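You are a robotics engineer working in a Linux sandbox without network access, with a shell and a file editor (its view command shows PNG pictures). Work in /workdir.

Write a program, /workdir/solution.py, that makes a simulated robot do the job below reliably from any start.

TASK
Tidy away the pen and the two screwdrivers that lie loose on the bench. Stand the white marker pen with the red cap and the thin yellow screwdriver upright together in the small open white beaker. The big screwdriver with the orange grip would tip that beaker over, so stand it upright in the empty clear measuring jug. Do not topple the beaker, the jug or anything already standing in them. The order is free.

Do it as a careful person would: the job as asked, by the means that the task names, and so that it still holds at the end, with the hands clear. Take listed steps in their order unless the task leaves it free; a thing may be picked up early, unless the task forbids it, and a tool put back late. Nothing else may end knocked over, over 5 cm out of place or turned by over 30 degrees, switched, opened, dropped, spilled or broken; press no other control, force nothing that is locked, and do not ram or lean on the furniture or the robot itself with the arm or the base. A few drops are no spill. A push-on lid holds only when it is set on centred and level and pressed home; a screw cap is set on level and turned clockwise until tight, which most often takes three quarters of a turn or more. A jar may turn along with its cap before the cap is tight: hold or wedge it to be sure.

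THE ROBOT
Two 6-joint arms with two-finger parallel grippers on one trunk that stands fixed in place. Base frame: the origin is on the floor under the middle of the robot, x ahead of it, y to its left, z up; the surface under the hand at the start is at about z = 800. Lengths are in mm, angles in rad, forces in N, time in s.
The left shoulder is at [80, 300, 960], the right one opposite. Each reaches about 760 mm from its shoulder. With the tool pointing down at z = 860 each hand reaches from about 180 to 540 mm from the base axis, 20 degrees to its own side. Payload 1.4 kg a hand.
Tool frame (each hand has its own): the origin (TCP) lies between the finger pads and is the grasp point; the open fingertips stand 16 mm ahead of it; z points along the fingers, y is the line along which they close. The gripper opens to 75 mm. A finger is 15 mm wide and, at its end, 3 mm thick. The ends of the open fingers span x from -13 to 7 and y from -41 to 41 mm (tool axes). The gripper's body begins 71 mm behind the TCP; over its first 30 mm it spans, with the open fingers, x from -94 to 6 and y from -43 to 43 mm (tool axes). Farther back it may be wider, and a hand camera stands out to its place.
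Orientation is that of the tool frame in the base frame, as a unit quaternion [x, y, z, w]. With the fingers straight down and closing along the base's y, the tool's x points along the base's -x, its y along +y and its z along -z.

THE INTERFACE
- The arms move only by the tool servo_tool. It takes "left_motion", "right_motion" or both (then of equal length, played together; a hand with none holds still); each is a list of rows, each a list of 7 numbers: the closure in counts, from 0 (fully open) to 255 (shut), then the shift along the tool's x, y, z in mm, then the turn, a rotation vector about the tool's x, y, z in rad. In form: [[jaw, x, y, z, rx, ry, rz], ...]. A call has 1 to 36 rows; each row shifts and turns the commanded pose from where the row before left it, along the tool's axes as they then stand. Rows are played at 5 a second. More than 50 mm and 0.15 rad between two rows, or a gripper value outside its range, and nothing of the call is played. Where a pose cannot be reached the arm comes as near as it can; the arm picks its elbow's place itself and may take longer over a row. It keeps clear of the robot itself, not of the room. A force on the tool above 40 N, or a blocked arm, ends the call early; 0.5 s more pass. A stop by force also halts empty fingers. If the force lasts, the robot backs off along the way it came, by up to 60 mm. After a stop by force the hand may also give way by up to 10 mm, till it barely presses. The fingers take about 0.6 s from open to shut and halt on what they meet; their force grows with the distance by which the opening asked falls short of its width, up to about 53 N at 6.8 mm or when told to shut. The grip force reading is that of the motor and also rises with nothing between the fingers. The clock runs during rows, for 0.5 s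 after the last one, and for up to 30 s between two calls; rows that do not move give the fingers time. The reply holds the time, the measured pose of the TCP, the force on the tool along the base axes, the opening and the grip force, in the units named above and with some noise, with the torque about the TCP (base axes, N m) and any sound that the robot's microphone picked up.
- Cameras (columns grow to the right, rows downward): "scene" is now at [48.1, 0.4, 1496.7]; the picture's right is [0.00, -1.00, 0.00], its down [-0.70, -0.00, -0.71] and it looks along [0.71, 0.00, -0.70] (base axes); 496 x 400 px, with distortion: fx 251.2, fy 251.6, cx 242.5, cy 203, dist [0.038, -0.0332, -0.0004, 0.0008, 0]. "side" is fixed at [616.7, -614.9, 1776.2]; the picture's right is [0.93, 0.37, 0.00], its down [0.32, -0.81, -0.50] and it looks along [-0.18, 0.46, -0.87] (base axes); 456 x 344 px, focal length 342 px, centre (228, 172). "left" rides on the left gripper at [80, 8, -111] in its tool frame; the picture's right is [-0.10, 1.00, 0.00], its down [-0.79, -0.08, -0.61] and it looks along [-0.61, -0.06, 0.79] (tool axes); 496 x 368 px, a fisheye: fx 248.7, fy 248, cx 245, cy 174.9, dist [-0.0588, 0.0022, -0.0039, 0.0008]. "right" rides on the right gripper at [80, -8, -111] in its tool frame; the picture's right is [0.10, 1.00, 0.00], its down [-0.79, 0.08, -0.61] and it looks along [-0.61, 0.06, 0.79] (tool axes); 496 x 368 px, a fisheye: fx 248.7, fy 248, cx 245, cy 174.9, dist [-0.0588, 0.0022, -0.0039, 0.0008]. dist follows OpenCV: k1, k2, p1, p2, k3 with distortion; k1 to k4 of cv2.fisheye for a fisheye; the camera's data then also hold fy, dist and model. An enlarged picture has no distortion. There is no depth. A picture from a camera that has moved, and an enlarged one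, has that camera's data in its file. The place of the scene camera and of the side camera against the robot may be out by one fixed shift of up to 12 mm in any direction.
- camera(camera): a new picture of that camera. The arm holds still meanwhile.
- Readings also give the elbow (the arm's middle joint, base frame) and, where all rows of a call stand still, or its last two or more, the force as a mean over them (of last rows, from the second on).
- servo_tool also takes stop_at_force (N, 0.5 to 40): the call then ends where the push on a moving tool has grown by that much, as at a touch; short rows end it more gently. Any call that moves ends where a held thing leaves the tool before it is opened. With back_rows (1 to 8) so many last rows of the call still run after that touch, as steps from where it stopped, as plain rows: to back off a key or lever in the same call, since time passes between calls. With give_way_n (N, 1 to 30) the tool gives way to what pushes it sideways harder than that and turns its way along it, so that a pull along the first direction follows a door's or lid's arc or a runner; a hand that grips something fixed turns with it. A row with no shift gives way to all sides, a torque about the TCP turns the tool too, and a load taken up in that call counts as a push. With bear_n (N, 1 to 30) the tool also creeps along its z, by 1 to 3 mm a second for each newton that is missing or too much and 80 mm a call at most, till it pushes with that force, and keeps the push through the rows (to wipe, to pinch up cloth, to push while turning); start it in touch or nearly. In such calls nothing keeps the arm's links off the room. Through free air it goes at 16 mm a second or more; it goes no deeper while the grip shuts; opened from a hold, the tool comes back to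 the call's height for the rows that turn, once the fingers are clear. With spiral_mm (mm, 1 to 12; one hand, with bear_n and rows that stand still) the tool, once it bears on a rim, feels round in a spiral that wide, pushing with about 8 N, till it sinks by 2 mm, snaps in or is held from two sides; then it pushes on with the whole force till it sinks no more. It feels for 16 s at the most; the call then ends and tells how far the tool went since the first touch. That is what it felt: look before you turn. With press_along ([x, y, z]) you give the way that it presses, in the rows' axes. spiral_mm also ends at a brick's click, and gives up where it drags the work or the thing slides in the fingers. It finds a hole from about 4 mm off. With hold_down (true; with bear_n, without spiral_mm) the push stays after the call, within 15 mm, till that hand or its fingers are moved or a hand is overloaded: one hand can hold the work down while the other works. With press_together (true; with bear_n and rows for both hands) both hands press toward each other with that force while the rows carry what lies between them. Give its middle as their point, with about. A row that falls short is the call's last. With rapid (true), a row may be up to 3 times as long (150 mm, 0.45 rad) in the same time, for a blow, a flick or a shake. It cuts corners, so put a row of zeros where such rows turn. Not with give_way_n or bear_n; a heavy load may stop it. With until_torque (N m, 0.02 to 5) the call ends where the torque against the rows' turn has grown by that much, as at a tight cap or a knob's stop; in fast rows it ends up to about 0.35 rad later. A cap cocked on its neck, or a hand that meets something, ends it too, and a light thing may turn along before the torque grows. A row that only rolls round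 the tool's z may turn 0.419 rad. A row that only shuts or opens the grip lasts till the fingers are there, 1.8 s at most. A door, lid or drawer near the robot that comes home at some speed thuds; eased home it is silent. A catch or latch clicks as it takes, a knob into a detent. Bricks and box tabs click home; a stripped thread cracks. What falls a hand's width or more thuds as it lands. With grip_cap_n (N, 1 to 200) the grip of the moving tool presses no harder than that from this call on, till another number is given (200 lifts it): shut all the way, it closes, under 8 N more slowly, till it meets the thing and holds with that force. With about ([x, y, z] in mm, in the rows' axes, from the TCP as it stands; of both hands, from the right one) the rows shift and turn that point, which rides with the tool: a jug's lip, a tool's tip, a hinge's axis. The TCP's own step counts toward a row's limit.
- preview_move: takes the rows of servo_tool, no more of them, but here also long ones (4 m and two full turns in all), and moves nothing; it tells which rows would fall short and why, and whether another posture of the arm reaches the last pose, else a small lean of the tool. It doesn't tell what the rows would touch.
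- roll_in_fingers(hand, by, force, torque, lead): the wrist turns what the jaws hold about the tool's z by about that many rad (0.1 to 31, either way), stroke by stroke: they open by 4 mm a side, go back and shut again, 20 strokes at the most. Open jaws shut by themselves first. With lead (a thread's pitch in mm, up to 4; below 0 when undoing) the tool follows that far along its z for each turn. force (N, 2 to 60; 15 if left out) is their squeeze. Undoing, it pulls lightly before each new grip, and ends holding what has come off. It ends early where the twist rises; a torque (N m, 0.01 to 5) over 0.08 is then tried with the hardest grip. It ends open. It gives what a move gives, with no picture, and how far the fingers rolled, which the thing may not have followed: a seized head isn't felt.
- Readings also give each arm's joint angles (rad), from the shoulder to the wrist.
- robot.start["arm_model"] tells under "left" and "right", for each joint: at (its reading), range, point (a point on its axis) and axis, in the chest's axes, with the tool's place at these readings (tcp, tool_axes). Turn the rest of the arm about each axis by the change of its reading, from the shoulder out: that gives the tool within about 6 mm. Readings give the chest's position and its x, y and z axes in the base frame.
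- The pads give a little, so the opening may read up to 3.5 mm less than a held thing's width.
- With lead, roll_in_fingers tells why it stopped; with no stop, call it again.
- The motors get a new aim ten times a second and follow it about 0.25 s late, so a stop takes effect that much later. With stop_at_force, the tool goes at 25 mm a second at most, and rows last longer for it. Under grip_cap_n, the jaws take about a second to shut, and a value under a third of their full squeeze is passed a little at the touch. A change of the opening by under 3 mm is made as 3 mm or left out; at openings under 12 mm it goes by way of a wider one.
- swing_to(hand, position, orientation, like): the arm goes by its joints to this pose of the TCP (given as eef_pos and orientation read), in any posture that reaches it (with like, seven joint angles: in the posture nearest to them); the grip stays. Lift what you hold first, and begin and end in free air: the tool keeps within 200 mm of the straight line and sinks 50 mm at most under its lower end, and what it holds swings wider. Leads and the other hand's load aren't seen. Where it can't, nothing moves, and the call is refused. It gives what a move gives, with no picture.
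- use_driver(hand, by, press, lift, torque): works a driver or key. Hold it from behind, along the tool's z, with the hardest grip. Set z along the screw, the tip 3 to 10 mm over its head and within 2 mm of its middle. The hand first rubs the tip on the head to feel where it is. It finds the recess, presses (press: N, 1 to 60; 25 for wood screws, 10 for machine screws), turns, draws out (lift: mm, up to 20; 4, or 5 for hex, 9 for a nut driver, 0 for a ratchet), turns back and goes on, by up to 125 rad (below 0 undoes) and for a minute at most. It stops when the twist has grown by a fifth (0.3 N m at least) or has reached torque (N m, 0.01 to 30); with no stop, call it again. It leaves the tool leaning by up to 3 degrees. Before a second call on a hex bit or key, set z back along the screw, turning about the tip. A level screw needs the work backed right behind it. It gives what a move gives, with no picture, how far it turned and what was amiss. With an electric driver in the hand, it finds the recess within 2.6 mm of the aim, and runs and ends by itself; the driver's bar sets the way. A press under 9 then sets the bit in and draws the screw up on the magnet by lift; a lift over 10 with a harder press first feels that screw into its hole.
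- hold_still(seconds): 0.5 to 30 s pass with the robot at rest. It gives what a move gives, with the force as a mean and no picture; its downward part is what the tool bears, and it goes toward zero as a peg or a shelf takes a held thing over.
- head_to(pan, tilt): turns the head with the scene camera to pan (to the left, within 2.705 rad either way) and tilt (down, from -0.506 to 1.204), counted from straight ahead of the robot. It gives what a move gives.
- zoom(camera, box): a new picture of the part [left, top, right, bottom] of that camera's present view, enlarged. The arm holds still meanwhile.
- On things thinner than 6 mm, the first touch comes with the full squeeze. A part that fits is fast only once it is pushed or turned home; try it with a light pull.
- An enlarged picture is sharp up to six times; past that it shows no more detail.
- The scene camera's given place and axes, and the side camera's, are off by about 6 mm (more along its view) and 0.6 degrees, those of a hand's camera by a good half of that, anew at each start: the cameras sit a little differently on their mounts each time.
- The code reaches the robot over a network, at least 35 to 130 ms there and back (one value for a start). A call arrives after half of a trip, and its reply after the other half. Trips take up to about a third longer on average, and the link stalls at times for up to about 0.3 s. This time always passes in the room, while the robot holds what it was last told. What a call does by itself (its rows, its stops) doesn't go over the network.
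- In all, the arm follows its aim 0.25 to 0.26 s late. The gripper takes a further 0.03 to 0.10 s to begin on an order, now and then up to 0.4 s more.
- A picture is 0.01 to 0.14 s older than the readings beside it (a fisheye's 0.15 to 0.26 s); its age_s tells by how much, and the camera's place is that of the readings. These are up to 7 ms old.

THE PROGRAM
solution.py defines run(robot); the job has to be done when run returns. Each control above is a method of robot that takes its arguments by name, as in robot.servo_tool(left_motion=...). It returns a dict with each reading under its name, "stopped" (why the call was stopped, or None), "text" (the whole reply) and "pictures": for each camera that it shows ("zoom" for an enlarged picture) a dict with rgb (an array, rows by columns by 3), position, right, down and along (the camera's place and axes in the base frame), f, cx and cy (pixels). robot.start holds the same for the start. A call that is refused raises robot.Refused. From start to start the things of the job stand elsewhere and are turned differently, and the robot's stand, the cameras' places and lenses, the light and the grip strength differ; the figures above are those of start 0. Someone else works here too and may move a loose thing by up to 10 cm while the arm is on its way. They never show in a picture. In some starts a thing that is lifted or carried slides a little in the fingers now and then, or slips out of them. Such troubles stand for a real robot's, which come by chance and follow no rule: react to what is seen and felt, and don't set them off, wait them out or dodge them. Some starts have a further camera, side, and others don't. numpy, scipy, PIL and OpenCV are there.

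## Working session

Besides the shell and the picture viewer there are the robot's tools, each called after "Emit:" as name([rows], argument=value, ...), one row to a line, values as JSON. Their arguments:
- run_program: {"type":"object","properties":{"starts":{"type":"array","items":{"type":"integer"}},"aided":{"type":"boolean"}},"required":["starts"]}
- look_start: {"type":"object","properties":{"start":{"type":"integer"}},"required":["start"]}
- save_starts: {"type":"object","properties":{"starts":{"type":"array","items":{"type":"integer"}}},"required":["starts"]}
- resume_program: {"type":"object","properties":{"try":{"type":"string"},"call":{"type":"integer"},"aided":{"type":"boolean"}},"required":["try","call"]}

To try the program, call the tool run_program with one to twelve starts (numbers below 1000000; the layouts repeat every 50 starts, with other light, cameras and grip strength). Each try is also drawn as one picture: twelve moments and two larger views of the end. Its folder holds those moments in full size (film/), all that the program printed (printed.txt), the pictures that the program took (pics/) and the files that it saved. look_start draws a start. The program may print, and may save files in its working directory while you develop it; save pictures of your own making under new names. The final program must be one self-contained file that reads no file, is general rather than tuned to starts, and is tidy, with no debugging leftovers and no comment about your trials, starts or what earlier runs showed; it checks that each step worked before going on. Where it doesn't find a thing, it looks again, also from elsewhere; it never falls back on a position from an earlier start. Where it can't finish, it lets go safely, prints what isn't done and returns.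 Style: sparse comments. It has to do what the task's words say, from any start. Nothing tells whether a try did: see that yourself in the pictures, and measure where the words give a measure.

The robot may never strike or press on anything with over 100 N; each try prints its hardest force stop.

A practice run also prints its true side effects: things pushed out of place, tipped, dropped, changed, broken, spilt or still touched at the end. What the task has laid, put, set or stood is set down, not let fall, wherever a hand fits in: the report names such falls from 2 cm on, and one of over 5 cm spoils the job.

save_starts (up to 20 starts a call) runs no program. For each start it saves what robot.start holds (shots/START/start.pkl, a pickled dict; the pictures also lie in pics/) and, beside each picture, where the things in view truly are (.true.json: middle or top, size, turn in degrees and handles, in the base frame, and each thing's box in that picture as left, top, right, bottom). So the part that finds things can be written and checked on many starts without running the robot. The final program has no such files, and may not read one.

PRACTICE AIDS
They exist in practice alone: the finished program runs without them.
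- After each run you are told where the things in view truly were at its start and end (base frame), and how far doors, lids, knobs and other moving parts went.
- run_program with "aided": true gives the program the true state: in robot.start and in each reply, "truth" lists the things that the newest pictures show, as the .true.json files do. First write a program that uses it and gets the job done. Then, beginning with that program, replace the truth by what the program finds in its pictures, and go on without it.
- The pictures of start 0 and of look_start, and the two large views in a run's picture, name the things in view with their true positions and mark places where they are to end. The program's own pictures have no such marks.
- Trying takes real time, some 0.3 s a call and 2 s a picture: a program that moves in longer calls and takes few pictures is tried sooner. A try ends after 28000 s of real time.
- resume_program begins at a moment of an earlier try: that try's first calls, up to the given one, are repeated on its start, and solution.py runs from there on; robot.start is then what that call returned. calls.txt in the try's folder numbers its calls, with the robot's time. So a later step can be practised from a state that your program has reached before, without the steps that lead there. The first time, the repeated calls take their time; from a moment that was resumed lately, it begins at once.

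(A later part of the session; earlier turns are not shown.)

View /workdir/dev/m1.png

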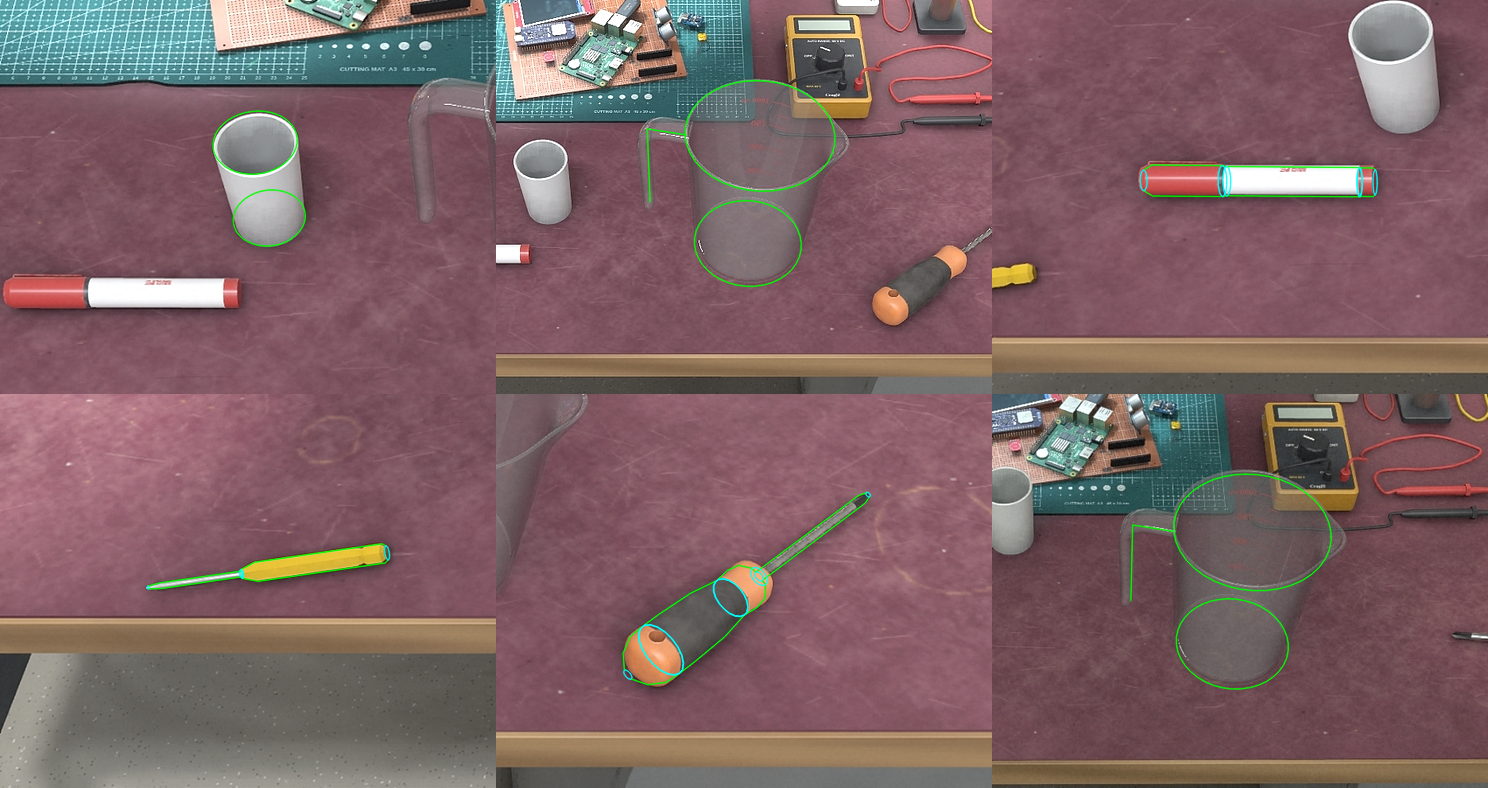

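```bash
cd /workdir/dev; ls -la; cat p1_geom.py
```

```text
total 4184
drwxr-xr-x 3 agent agent    4096 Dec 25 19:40 .
drwxr-xr-x 7 agent agent    4096 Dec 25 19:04 ..
-rw-r--r-- 1 agent agent    2027 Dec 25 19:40 base.py
-rw-r--r-- 1 agent agent     802 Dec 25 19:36 col.py
-rw-r--r-- 1 agent agent    2627 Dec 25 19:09 exp2.py
-rw-r--r-- 1 agent agent    2080 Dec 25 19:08 feas.py
-rw-r--r-- 1 agent agent     525 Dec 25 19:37 jug.py
-rw-r--r-- 1 agent agent    3037 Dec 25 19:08 lib.py
-rw-r--r-- 1 agent agent     244 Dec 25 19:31 ls.py
-rw-r--r-- 1 agent agent 1654533 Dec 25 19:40 m1.png
-rw-r--r-- 1 agent agent 2510570 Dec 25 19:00 m2.png
-rw-r--r-- 1 agent agent     587 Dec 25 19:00 mont.py
-rw-r--r-- 1 agent agent   12440 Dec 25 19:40 p1_geom.py
-rw-r--r-- 1 agent agent   13105 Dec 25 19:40 p2_see.py
-rw-r--r-- 1 agent agent   12209 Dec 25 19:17 p3_plan.py
-rw-r--r-- 1 agent agent    7245 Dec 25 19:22 p4_aided.py
-rw-r--r-- 1 agent agent    1509 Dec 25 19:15 plan_test.py
-rw-r--r-- 1 agent agent    1030 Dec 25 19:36 strip.py
-rw-r--r-- 1 agent agent    1256 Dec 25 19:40 t1.py
-rw-r--r-- 1 agent agent     801 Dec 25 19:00 tab.py
drwxr-xr-x 2 agent agent    4096 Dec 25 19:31 tmp
-rw-r--r-- 1 agent agent     466 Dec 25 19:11 v2.py
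"""Stand a marker pen and a thin screwdriver in a beaker, and a big screwdriver in a jug."""
from dataclasses import dataclass, replace
from functools import cached_property

import cv2
import numpy as np
from scipy import ndimage
from scipy.spatial.transform import Rotation

BENCH = 800.0
UP = np.array([0.0, 0.0, 1.0])
SIDE = {"left": 1.0, "right": -1.0}
OTHER = {"left": "right", "right": "left"}
rad = np.radians


class Setback(Exception):
    """A step did not work out; the job may be taken up again after a fresh look."""


def unit(v):
    v = np.asarray(v, float)
    return v / np.linalg.norm(v, axis=-1, keepdims=True)


def level(angle):
    angle = np.asarray(angle, float)
    return np.stack([np.cos(angle), np.sin(angle), np.zeros_like(angle)], -1)


def turn(rotvec):
    return Rotation.from_rotvec(rotvec).as_matrix()


def turn_between(a, b):
    """The least rotation that takes direction a to direction b."""
    normal = np.cross(a, b)
    size = np.linalg.norm(normal)
    return turn(normal / max(size, 1e-9) * np.arctan2(size, a @ b))


def segment_distance(points, a, b):
    t = np.clip((points - a) @ (b - a) / ((b - a) @ (b - a)), 0, 1)
    return np.linalg.norm(points - a - t[..., None] * (b - a), axis=-1)


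# ---------------------------------------------------------------- the things

@dataclass(frozen=True)
class Shape:
    """A long round thing: sections of one colour, each with its outline as (distance from the tip, radius)."""
    name: str
    sections: tuple
    grip: float  # where it is held, from the end that goes down
    goes_in: str
    either_end: bool = False
    turned: bool = False

    @cached_property
    def outline(self):
        return np.array([point for _, points in self.sections for point in points], float)

    @property
    def length(self):
        return self.outline[-1, 0]

    @property
    def radius(self):
        return self.outline[:, 1].max()

    def radius_at(self, s):
        return np.interp(s, *self.outline.T)

    def reversed(self):
        return replace(self, turned=not self.turned, sections=tuple(
            (colour, tuple((self.length - s, r) for s, r in points[::-1])) for colour, points in self.sections[::-1]))


PEN = Shape("marker pen", (("red", ((0, 7.3), (1, 8.3), (9, 8.3))),
                           ("white", ((9, 8.5), (86.5, 8.5))),
                           ("red", ((89, 9), (130, 9), (135, 6)))), 108, "beaker", either_end=True)
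THIN = Shape("thin screwdriver", (("steel", ((0, 0.8), (7, 1.6), (50, 1.6))),
                                  ("yellow", ((50, 2.5), (58, 5.4), (127, 5.4), (129, 4)))), 105, "beaker")
BIG = Shape("big screwdriver", (("steel", ((0, 1.5), (6, 3), (97, 3))),
                                ("orange", ((97, 6), (103, 12), (111, 13.5), (121, 12.5))),
                                ("black", ((121, 12.5), (140, 15.5), (165, 16.5), (178, 16.5))),
                                ("orange", ((178, 16.5), (188, 16), (198, 11), (204, 3)))), 174, "jug")
SHAPES = (PEN, THIN, BIG)


@dataclass
class Rod:
    shape: Shape
    tip: np.ndarray
    axis: np.ndarray  # from the tip toward the other end

    def at(self, s):
        return self.tip + np.multiply.outer(s, self.axis)

    def moved(self, P, R):
        return Rod(self.shape, P + R @ self.tip, R @ self.axis)

    def relative_to(self, P, R):
        return Rod(self.shape, R.T @ (self.tip - P), R.T @ self.axis)

    def reversed(self):
        return Rod(self.shape.reversed(), self.at(self.shape.length), -self.axis)

    def balls(self):
        s = np.linspace(2, self.shape.length - 2, 18)
        return self.at(s), self.shape.radius_at(s)

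    def distance(self, points):
        s = np.clip((points - self.tip) @ self.axis, 0, self.shape.length)
        radius = np.maximum(self.shape.radius_at(s - 6), self.shape.radius_at(s + 6))
        return np.linalg.norm(points - self.at(s), axis=-1) - radius


@dataclass
class Vessel:
    name: str
    colour: str
    height: float
    foot_radius: float
    rim_radius: float
    floor: float
    wall: float
    foot: np.ndarray = None
    handle: np.ndarray = None  # level direction of the handle; the spout is opposite

    @property
    def rim(self):
        return self.foot + self.height * UP

    def radius_at(self, z):
        return np.interp(z - BENCH, [0, self.height], [self.foot_radius, self.rim_radius])

    def room(self, points):
        """Distance of points from the inner wall; unlimited above the rim."""
        free = self.radius_at(points[:, 2]) - self.wall - np.hypot(*(points - self.foot)[:, :2].T)
        return free + np.maximum(points[:, 2] - self.rim[2], 0) * 2

    def distance(self, points):
        out = np.hypot(*(points - self.foot)[:, :2].T) - self.radius_at(points[:, 2])
        over = points[:, 2] - self.rim[2]
        d = np.hypot(np.maximum(out, 0), np.maximum(over, 0)) + np.minimum(np.maximum(out, over), 0)
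        if self.handle is not None:
            knee = self.rim + 94 * self.handle - 18 * UP
            for a, b in ((knee - 40 * self.handle, knee), (knee, knee - 95 * UP),
                         (self.rim - 8 * UP, self.rim - 8 * UP - 66 * self.handle)):
                d = np.minimum(d, segment_distance(points, a, b) - 9)
        return d


BEAKER = Vessel("beaker", "white", 68, 22, 24, floor=3, wall=2)
JUG = Vessel("jug", "haze", 145, 50, 60, floor=3, wall=2)


# ---------------------------------------------------------------- the arm

BASE = np.array([60.0, 300.0, 960.0])  # of the left arm; the right one is its mirror image
SHOULDER, UPPER_ARM, FOREARM, ELBOW_BEND, WRIST_LINK = 20.0, 264.0, 252.3, 0.2402, 73.9
WRIST_TO_TCP = np.array([44.0, 0.0, 166.3])
JOINT_MIN = np.array([-2.58, -1.53, 0.40, -1.535, 0.035, -2.059])
JOINT_MAX = np.array([3.01, 2.05, 3.05, 1.535, 3.106, 2.059])
PARKED = np.array([-1.1, 0.22, 1.43, 1.35, np.pi / 2, 0.0])
FULL_OPENING = 75.0


def mirror(hand):
    return np.diag([1.0, SIDE[hand], 1.0])


def forward(hand, q):
    """Tool position and axes for these joint angles, and balls that cover the arm's links."""
    out, across = level(-q[0]), level(np.pi / 2 - q[0])

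    def pitched(angle):
        return np.sin(angle) * out + np.cos(angle) * UP

    elbow = BASE + SHOULDER * out + UPPER_ARM * pitched(q[1])
    knuckle = elbow + FOREARM * pitched(q[1] + q[2] - ELBOW_BEND)
    link, hinge = pitched(q[1:4].sum()), pitched(q[1:4].sum() - np.pi / 2)
    wrist = knuckle + WRIST_LINK * link
    z = np.sin(q[4]) * link - np.cos(q[4]) * across
    x = np.sin(q[5]) * np.cross(z, hinge) - np.cos(q[5]) * hinge
    R, M = np.c_[x, np.cross(z, x), z], mirror(hand)
    links = np.array([wrist + 45 * hinge, knuckle + 25 * hinge, knuckle]
                     + [knuckle + t * (elbow - knuckle) for t in (0.25, 0.5, 0.75, 1)])
    return M @ (wrist + R @ WRIST_TO_TCP), M @ R @ M, links @ M


def inverse(hand, P, R):
    """Joint angles (elbow up) for a tool pose, or None beyond the arm's length."""
    M = mirror(hand)
    R = M @ R @ M
    wrist = M @ P - R @ WRIST_TO_TCP - BASE
    heading = np.arctan2(wrist[1], wrist[0])
    out, across = level(heading), level(heading + np.pi / 2)
    x, z = R[:, 0], R[:, 2]
    pitch = np.arctan2(z @ out, z[2]) % (2 * np.pi)
    r = wrist @ out - SHOULDER - WRIST_LINK * np.sin(pitch)
    h = wrist[2] - WRIST_LINK * np.cos(pitch)
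    cosine = (r * r + h * h - UPPER_ARM ** 2 - FOREARM ** 2) / (2 * UPPER_ARM * FOREARM)
    if abs(cosine) > 1:
        return None
    bend = np.arccos(cosine)
    lift = np.arctan2(r, h) - np.arctan2(FOREARM * np.sin(bend), UPPER_ARM + FOREARM * cosine)
    hinge = np.sin(pitch) * UP - np.cos(pitch) * out
    return np.array([-heading, lift, bend + ELBOW_BEND, pitch - lift - bend - ELBOW_BEND,
                     np.arccos(np.clip(-z @ across, -1, 1)), np.arctan2(x @ np.cross(z, hinge), -x @ hinge)])


def joint_margin(q):
    return -1.0 if q is None else min((q - JOINT_MIN).min(), (JOINT_MAX - q).min())


def hand_balls(hand, opening):
    """Balls in the tool frame that cover the gripper, wider far from the TCP, where the pose is less sure."""
    outline = [(6, 16), (6, 2), (6, -15), (6, -35), (6, -55), (6, -71), (-7, 16), (-14, 8), (-22, 0), (-31, -9),
               (-41, -19), (-58, -37), (-73, -47), (-88, -57), (-98, -71), (-8, -5), (-20, -30), (-45, -60)]
    balls = [(x, side * (opening / 2 + 1.5 + thick * (16 - z)), z, 1.5)
             for x, z in outline for side in (-1, 1) for thick in (0.07, 0.36)]
    balls += [(x, y, -88, 17) for x in (-86, -60, -34, -8) for y in (-34, 0, 34)]
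    balls += [(-44, 0, -130, 32), (-44, 0, -166, 38), (83, 8 * SIDE[hand], -118, 18)]
    balls += [(x, 4 * SIDE[hand], -120, 9) for x in (10, 30, 50)]
    balls = np.array(balls)
    reach = np.linalg.norm(balls[:, :3], axis=1)
    return balls[:, :3], balls[:, 3] + np.clip(0.07 * (reach - 20), 0, 10)


def arm_balls(hand, q, opening):
    P, R, links = forward(hand, q)
    centres, radii = hand_balls(hand, opening)
    return np.vstack([P + centres @ R.T, links]), np.r_[radii, np.full(len(links), 48.0)]


def tool_axes(to_tip, ahead, slant):
    """Tool axes for holding a rod: the fingers point 'ahead', slanted toward its tip, the camera on the tip's side."""
    ahead = unit(ahead - (ahead @ to_tip) * to_tip)
    z = np.sin(slant) * to_tip + np.cos(slant) * ahead
    x = np.cos(slant) * to_tip - np.sin(slant) * ahead
    return np.c_[x, np.cross(z, x), z]


class Arm:
    """Moves one hand, and keeps track of the pose it was last told."""

    def __init__(self, robot, hand):
        self.robot, self.hand = robot, hand
        self.take_reading(robot.start)
        self.aim = self.P, self.R
        self.opening = self.width

    def take_reading(self, reply):
        self.P = np.array(reply[self.hand + "_eef_pos"], float)
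        self.R = Rotation.from_quat(reply[self.hand + "_orientation"]).as_matrix()
        self.q = np.delete(np.array(reply[self.hand + "_joint angles"], float), 2)
        self.width = float(reply[self.hand + "_width"])

    def balls(self):
        return arm_balls(self.hand, self.q, self.width)

    def follow(self, poses):
        closure = float(np.clip(255 * (1 - self.opening / FULL_OPENING), 0, 255))
        for first in range(0, len(poses), 36):
            rows = []
            for P, R in poses[first:first + 36]:
                P0, R0 = self.aim
                rows.append([closure, *map(float, R0.T @ (P - P0)),
                             *map(float, Rotation.from_matrix(R0.T @ R).as_rotvec())])
                self.aim = P, R
            reply = self.robot.servo_tool(**{self.hand + "_motion": rows})
            self.take_reading(reply)
            if reply["stopped"] or "out of reach" in reply["text"]:
                self.aim = self.P, self.R
                raise Setback(f"the {self.hand} arm was held up: {reply['stopped'] or 'out of reach'}")

    def glide(self, pose_at, step):
        """Follows pose_at(0..1) with a soft start and end, in rows of at most about 'step' mm."""
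        probe = [pose_at(t) for t in np.linspace(0, 1, 13)]
        longest = max(max(np.linalg.norm(b[0] - a[0]), 330 * Rotation.from_matrix(a[1].T @ b[1]).magnitude())
                      for a, b in zip(probe, probe[1:]))
        n = int(np.ceil(12 * longest * np.pi / 2 / step)) or 1
        self.follow([pose_at((1 - np.cos(np.pi * k / n)) / 2) for k in range(1, n + 1)])

    def straight(self, P, R=None, step=25):
        P0, R0 = self.aim
        spin = np.zeros(3) if R is None else Rotation.from_matrix(R @ R0.T).as_rotvec()
        self.glide(lambda t: (P0 + t * (P - P0), turn(t * spin) @ R0), step)

    def shift(self, by, step=25):
        self.straight(self.aim[0] + by, step=step)

    def swing(self, q, step=40):
        q0 = inverse(self.hand, *self.aim)
        if q0 is None:
            self.straight(*forward(self.hand, self.q)[:2])
            q0 = self.q
        self.glide(lambda t: forward(self.hand, q0 + t * (q - q0))[:2], step)

    def settle(self, P, within=1.2, axes=(1, 1, 1)):
        """The joints are soft and sticky: aims off until the reading is at P."""
        for _ in range(6):
            error = (P - self.P) * axes
            if np.linalg.norm(error) < within or np.linalg.norm(self.aim[0] + error - P) > 25:
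                break
            self.shift(error)

    def set_opening(self, opening):
        self.opening = float(opening)
        self.follow([self.aim] * 2)
```

```bash
cd /workdir/dev; cat p2_see.py
```

```text
# ---------------------------------------------------------------- pictures

MAT_CHROMA = np.array([0.47, 0.15], np.float32)
COLOUR_WEIGHT = {"red": 1.0, "yellow": 1.0, "orange": 1.0, "white": 0.7, "black": 0.5, "steel": 0.45}


def ramp(x, zero, one):
    return np.clip((x - zero) / (one - zero), 0, 1)


class Picture:
    """A picture as soft maps of the colours that matter, to be read at points in space."""

    def __init__(self, data, shift=0.0):
        self.data = data
        self.eye = np.array(data["position"], float) + shift
        self.axes = np.array([data["right"], data["down"], data["along"]], float)
        self.height, self.width = data["rgb"].shape[:2]

    @cached_property
    def maps(self):
        light = np.log(cv2.GaussianBlur(self.data["rgb"].astype(np.float32), (0, 0), 0.8) + 6)
        chroma = light[..., [0, 2]] - light[..., [1]]
        value = light.mean(2)
        mat = (np.abs(chroma - MAT_CHROMA).max(2) < 0.17) & (value > 3)
        if mat.mean() > 0.04:
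            chroma -= np.median(chroma[mat], axis=0) - MAT_CHROMA
            value -= np.median(value[mat])
        else:
            value -= np.log(55)
        red, blue = chroma[..., 0], chroma[..., 1]
        vivid = np.hypot(red, blue)
        grey = ramp(vivid, 0.36, 0.16)
        maps = {
            "mat": ramp(np.hypot(red - MAT_CHROMA[0], blue - MAT_CHROMA[1]), 0.24, 0.12),
            "red": ramp(red, 0.62, 0.98) * ramp(blue, -0.75, -0.45),
            "yellow": ramp(blue, -0.35, -0.95) * ramp(red, 0.46, 0.32) * ramp(red, -0.2, 0),
            "orange": ramp(blue, -0.05, -0.42) * ramp(red, 0.33, 0.45) * ramp(red, 1.1, 0.9),
            "white": grey * ramp(value, 0.05, 0.5),
            "black": grey * ramp(value, 0.45, 0.1),
            "steel": ramp(vivid, 0.45, 0.2),
            "haze": ramp(red, 0.44, 0.3) * ramp(red, 0.02, 0.1) * ramp(np.abs(blue - 0.3 * red), 0.16, 0.08),
            "teal": ramp(red, -0.2, -0.4) * ramp(np.abs(blue), 0.25, 0.15),
            "dull": -vivid,
        }
        return {name: m.astype(np.float32) for name, m in maps.items()}

    def project(self, points):
        x, y, z = np.moveaxis((points - self.eye) @ self.axes.T, -1, 0)
        data, k = self.data, self.data.get("dist")
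        if data.get("model") == "fisheye":
            r = np.hypot(x, y) + 1e-9
            t = np.minimum(np.arctan2(r, z), 1.4)
            scale = t * (1 + t * t * (k[0] + t * t * (k[1] + t * t * (k[2] + t * t * k[3])))) / r
        else:
            scale = 1 / np.maximum(z, 1e-3)
            if k is not None:
                r2 = np.minimum((x * x + y * y) * scale ** 2, 1.7)
                scale = scale * (1 + k[0] * r2 + k[1] * r2 * r2)
        return data["cx"] + data["f"] * x * scale, data["cy"] + data.get("fy", data["f"]) * y * scale

    def read(self, colour, points):
        """The colour's map at points (rows by columns by 3), and which of them are in view."""
        u, v = self.project(points)
        seen = (u >= 0) & (u <= self.width - 1) & (v >= 0) & (v <= self.height - 1)
        u, v = (np.where(seen, c, 0).astype(np.float32) for c in (u, v))
        return cv2.remap(self.maps[colour], u, v, cv2.INTER_LINEAR) * seen, seen

    def contrast(self, colour, inside, outside):
        (a, seen_a), (b, seen_b) = self.read(colour, inside), self.read(colour, outside)
        return (a - b) * (seen_a & seen_b), seen_a & seen_b

    def box(self, points, pad, most=5.5):
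        """A box to enlarge, at most so many times, that holds these points."""
        uv = np.array(self.project(np.asarray(points))).T
        low, high, size = uv.min(0) - pad, uv.max(0) + pad, np.array([self.width, self.height])
        span = size * np.clip(((high - low) / size).max(), 1 / most, 0.9)
        corner = np.clip((low + high - span) / 2, 0, size - span)
        return [int(c) for c in (*corner, *(corner + span))]


def climb(score, spread, rounds=8, first=1500):
    """Cross-entropy search round zero; score(offsets, slack) judges edges 'slack' mm to either side."""
    rng = np.random.default_rng(0)
    trials = rng.normal(size=(first, len(spread)))
    trials[0] = 0
    for slack in np.geomspace(3.5, 1.0, rounds):
        merit = score(trials * spread, slack) - 0.004 * (trials ** 2).sum(1)
        elite = trials[np.argsort(-merit)[:24]]
        cover = 1.5 * np.cov(elite.T) + 1e-5 * np.eye(len(spread))
        trials = np.vstack([elite, elite[rng.integers(12, size=300)]
                            + 0.6 * rng.multivariate_normal(np.zeros(len(spread)), cover, 300)])
    return elite[:6].mean(0) * spread


def rod_evidence(picture, shape, tips, axes, slack, spans=None):
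    """How well rods at these poses match a picture (up to 1), and the share of the evidence that is in view."""
    normal = unit(np.cross(axes, tips - picture.eye))
    distance = np.linalg.norm(np.cross(axes, tips - picture.eye), axis=1)[:, None]
    foot = ((picture.eye - tips) * axes).sum(1)[:, None]

    def slope(s):
        return (s - foot) / distance

    def points(s, aside):
        return tips[:, None] + (s + 0 * foot)[..., None] * axes[:, None] + aside[None, :, None] * normal[:, None]

    def used(s):
        return np.any([(a <= s) & (s <= b) for a, b in spans or [(0, shape.length)]], axis=0)

    total, in_view, whole = 0.0, 0.0, 0.0
    for k, (colour, outline) in enumerate(shape.sections):
        along, radii = np.array(outline, float).T
        s = np.repeat(np.linspace(along[0] + 3, along[-1] - 3, int((along[-1] - along[0]) / 8) + 2), 2)
        side = np.resize([-1.0, 1.0], len(s))
        r = np.interp(s, along, radii)
        within = np.maximum(r - slack, 0)
        pairs = [(points(s + np.sqrt(r * r - within ** 2) * slope(s), side * within), points(s, side * (r + slack)),
                  used(s) * np.sqrt(along[-1] - along[0]) / len(s))]
        for end, way in ((0, -1), (-1, 1)):
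            painted = 0 <= k + way < len(shape.sections) and shape.sections[k + way][1][-1 - end][1] > 0.8 * radii[end]
            if painted:
                edge = along[end] + radii[end] * slope(along[end])
            else:
                edge = way * np.max(way * along + radii * np.abs(slope(along)), axis=1, keepdims=True)
            steps = way * np.array([1, 2.5]) * slack * np.hypot(1, slope(along[end]))
            pairs.append((points(edge - steps, np.zeros(2)), points(edge + steps, np.zeros(2)),
                          used(along[end]) * np.full(2, 0.3 if colour == "steel" else 0.8)))
        inside, outside = (np.concatenate([p[i] for p in pairs], axis=1) for i in (0, 1))
        weights = np.concatenate([p[2] for p in pairs]) * COLOUR_WEIGHT[colour]
        contrast, seen = picture.contrast(colour, inside, outside)
        total, in_view, whole = total + contrast @ weights, in_view + seen @ weights, whole + weights.sum()
    return total / whole, in_view / whole


def fit_rod(picture, guess, pivot, shifts, turns, spans=None, penalty=None):
    """Fits a rod near a guess. Shifts and turns about its pivot are vectors, as long as the doubt along them."""
    shifts, turns = np.reshape(shifts, (-1, 3)), np.reshape(turns, (-1, 3))

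    def poses(offsets):
        axes = Rotation.from_rotvec(offsets[:, len(shifts):] @ turns).apply(guess.axis)
        return guess.at(pivot) + offsets[:, :len(shifts)] @ shifts - pivot * axes, axes

    def score(offsets, slack):
        tips, axes = poses(offsets)
        merit = rod_evidence(picture, guess.shape, tips, axes, slack, spans)[0]
        return merit - penalty(tips, axes) if penalty else merit

    tips, axes = poses(climb(score, np.ones(len(shifts) + len(turns)))[None])
    evidence, in_view = rod_evidence(picture, guess.shape, tips, axes, 2.2, spans)
    return Rod(guess.shape, tips[0], axes[0]), evidence[0] / max(in_view[0], 0.5)


def fit_lying(picture, guess, doubt=10.0, sink=0.0):
    return fit_rod(picture, guess, 0.6 * guess.shape.length, np.diag([doubt, doubt, sink]), rad(doubt / 2) * UP)


def bench_grid(step):
    x, y = np.meshgrid(np.arange(200, 900, step), np.arange(-800, 800, step), indexing="ij")
    return np.stack([x, y, np.full(x.shape, BENCH)], -1).astype(float)


def distinct_best(merit, places, count):
    """Indices of the highest merits that lie well apart."""
    chosen = []
    for i in np.argsort(-merit)[:2000]:
        if merit[i] > 0.15 and all(np.linalg.norm(places[i] - places[j]) > 50 for j in chosen):
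            chosen.append(i)
            if len(chosen) == count:
                break
    return chosen


def search_rod(picture, shape):
    """Likely places of a rod lying on the bench, with their quality."""
    colour, outline = max(shape.sections, key=lambda s: (s[1][-1][0] - s[1][0][0]) * COLOUR_WEIGHT[s[0]] ** 3)
    middle = (outline[0][0] + outline[-1][0]) / 2
    grid = bench_grid(4.0) + shape.radius * UP
    hue = picture.read(colour, grid)[0]
    mat = ndimage.uniform_filter(picture.read("mat", grid)[0], 17)
    depth = ndimage.distance_transform_edt(hue > 0.5)
    likely = (depth > 0) & (depth >= ndimage.maximum_filter(depth, 3)) & (depth * 4 < shape.radius + 8)
    places = grid[likely][np.argsort(-mat[likely])[:500]]
    if not len(places):
        return []
    axes = np.tile(level(rad(np.arange(0, 360, 7.5))), (len(places), 1))
    places = np.repeat(places, 48, axis=0)
    merit = rod_evidence(picture, shape, places - middle * axes, axes, 3.5)[0]
    return [fit_lying(picture, Rod(shape, places[i] - middle * axes[i], axes[i]), 7)
            for i in distinct_best(merit, places, 3)]


def vessel_evidence(picture, vessel, feet, slack):
    """How well the outline of a vessel standing at these places matches a picture (up to 1)."""
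    slack = slack * vessel.rim_radius / 24
    far = np.arctan2(*(feet - picture.eye)[:, 1::-1].T)[:, None]
    angle = np.r_[np.linspace(-1.4, 1.4, 12), np.pi + np.linspace(-1.4, 1.4, 14), np.repeat([-1, 1], 8) * np.pi / 2]
    height = np.r_[np.ones(12), np.zeros(14), np.tile(np.linspace(0.1, 0.9, 8), 2)] * vessel.height
    radius = vessel.radius_at(BENCH + height)[:, None]
    centres, outward = feet[:, None] + height[:, None] * UP, level(far + angle)
    inside, outside = centres + (radius - slack) * outward, centres + (radius + slack) * outward
    return picture.contrast(vessel.colour, inside, outside)[0].mean(1)


def fit_vessel(picture, guess, doubt=8.0):
    def feet(offsets):
        return guess.foot + np.c_[offsets, np.zeros(len(offsets))]

    foot = feet(climb(lambda o, slack: vessel_evidence(picture, guess, feet(o), slack), np.full(2, doubt))[None])
    return replace(guess, foot=foot[0]), vessel_evidence(picture, guess, foot, 2.5)[0]


def search_vessel(picture, kind):
    """Likely places of a vessel, with their quality."""
    grid = bench_grid(4.0)
    filled = np.all([picture.read(kind.colour, grid + t * kind.height * UP)[0] > 0.3 for t in (0, 0.15)], axis=0)
    places = grid[filled][:30000]
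    if not len(places):
        return []
    merit = vessel_evidence(picture, kind, places, 4.0)
    return [fit_vessel(picture, replace(kind, foot=places[i]), 4) for i in distinct_best(merit, places, 3)]


def find_handle(picture, jug):
    """The direction in which a clear bar dulls what lies behind it."""
    ways = level(rad(np.arange(0, 360, 3)))
    path = np.array([(93, h) for h in range(40, 125, 7)] + [(r, 130) for r in (68, 75, 82)], float)
    bar = jug.foot + path[:, :1] * ways[:, None] + path[:, 1:] * UP
    along = np.where(path[:, 1:] < 130, UP, ways[:, None])
    aside = 13 * unit(np.cross(along, bar - picture.eye))
    duller = np.minimum(*[picture.contrast("dull", bar, bar + side * aside)[0] for side in (-1, 1)])
    return ways[np.argmax(np.clip(duller, -0.03, 0.1).mean(1))]


class BenchMap:
    """Where the bench is, where it is bare, and where unknown things stand on it."""
    STEP = 4.0

    def __init__(self, pictures, things):
        self.grid = grid = bench_grid(self.STEP)
        mat, haze, teal = (np.max([p.read(c, grid)[0] for p in pictures], axis=0) > 0.5
                           for c in ("mat", "haze", "teal"))
        rays = (pictures[0].eye - grid) / (pictures[0].eye[2] - BENCH)
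        known = np.zeros_like(mat)
        for thing in things:
            for height in range(0, 150, 12):
                known |= thing.distance((grid + height * rays).reshape(-1, 3)).reshape(mat.shape) < 10
        wide = ndimage.binary_opening(mat, iterations=5)
        top = np.zeros(mat.shape, np.uint8)
        if wide.any():
            cv2.fillConvexPoly(top, cv2.convexHull(np.argwhere(wide)[:, ::-1].astype(np.int32)), 1)
        top = top > 0
        bare = ~ndimage.binary_opening(~(mat | haze | known)) & top
        flat = ndimage.binary_closing(teal | bare, iterations=2) | bare
        self.to_edge, self.to_anything, self.to_clutter = (
            self.STEP * ndimage.distance_transform_edt(m) for m in (top, bare, flat | ~top))

    def look_up(self, field, points):
        index = np.rint((points - self.grid[0, 0])[:, :2] / self.STEP).astype(int)
        return field[tuple(np.clip(index, 0, np.array(field.shape) - 1).T)]
```

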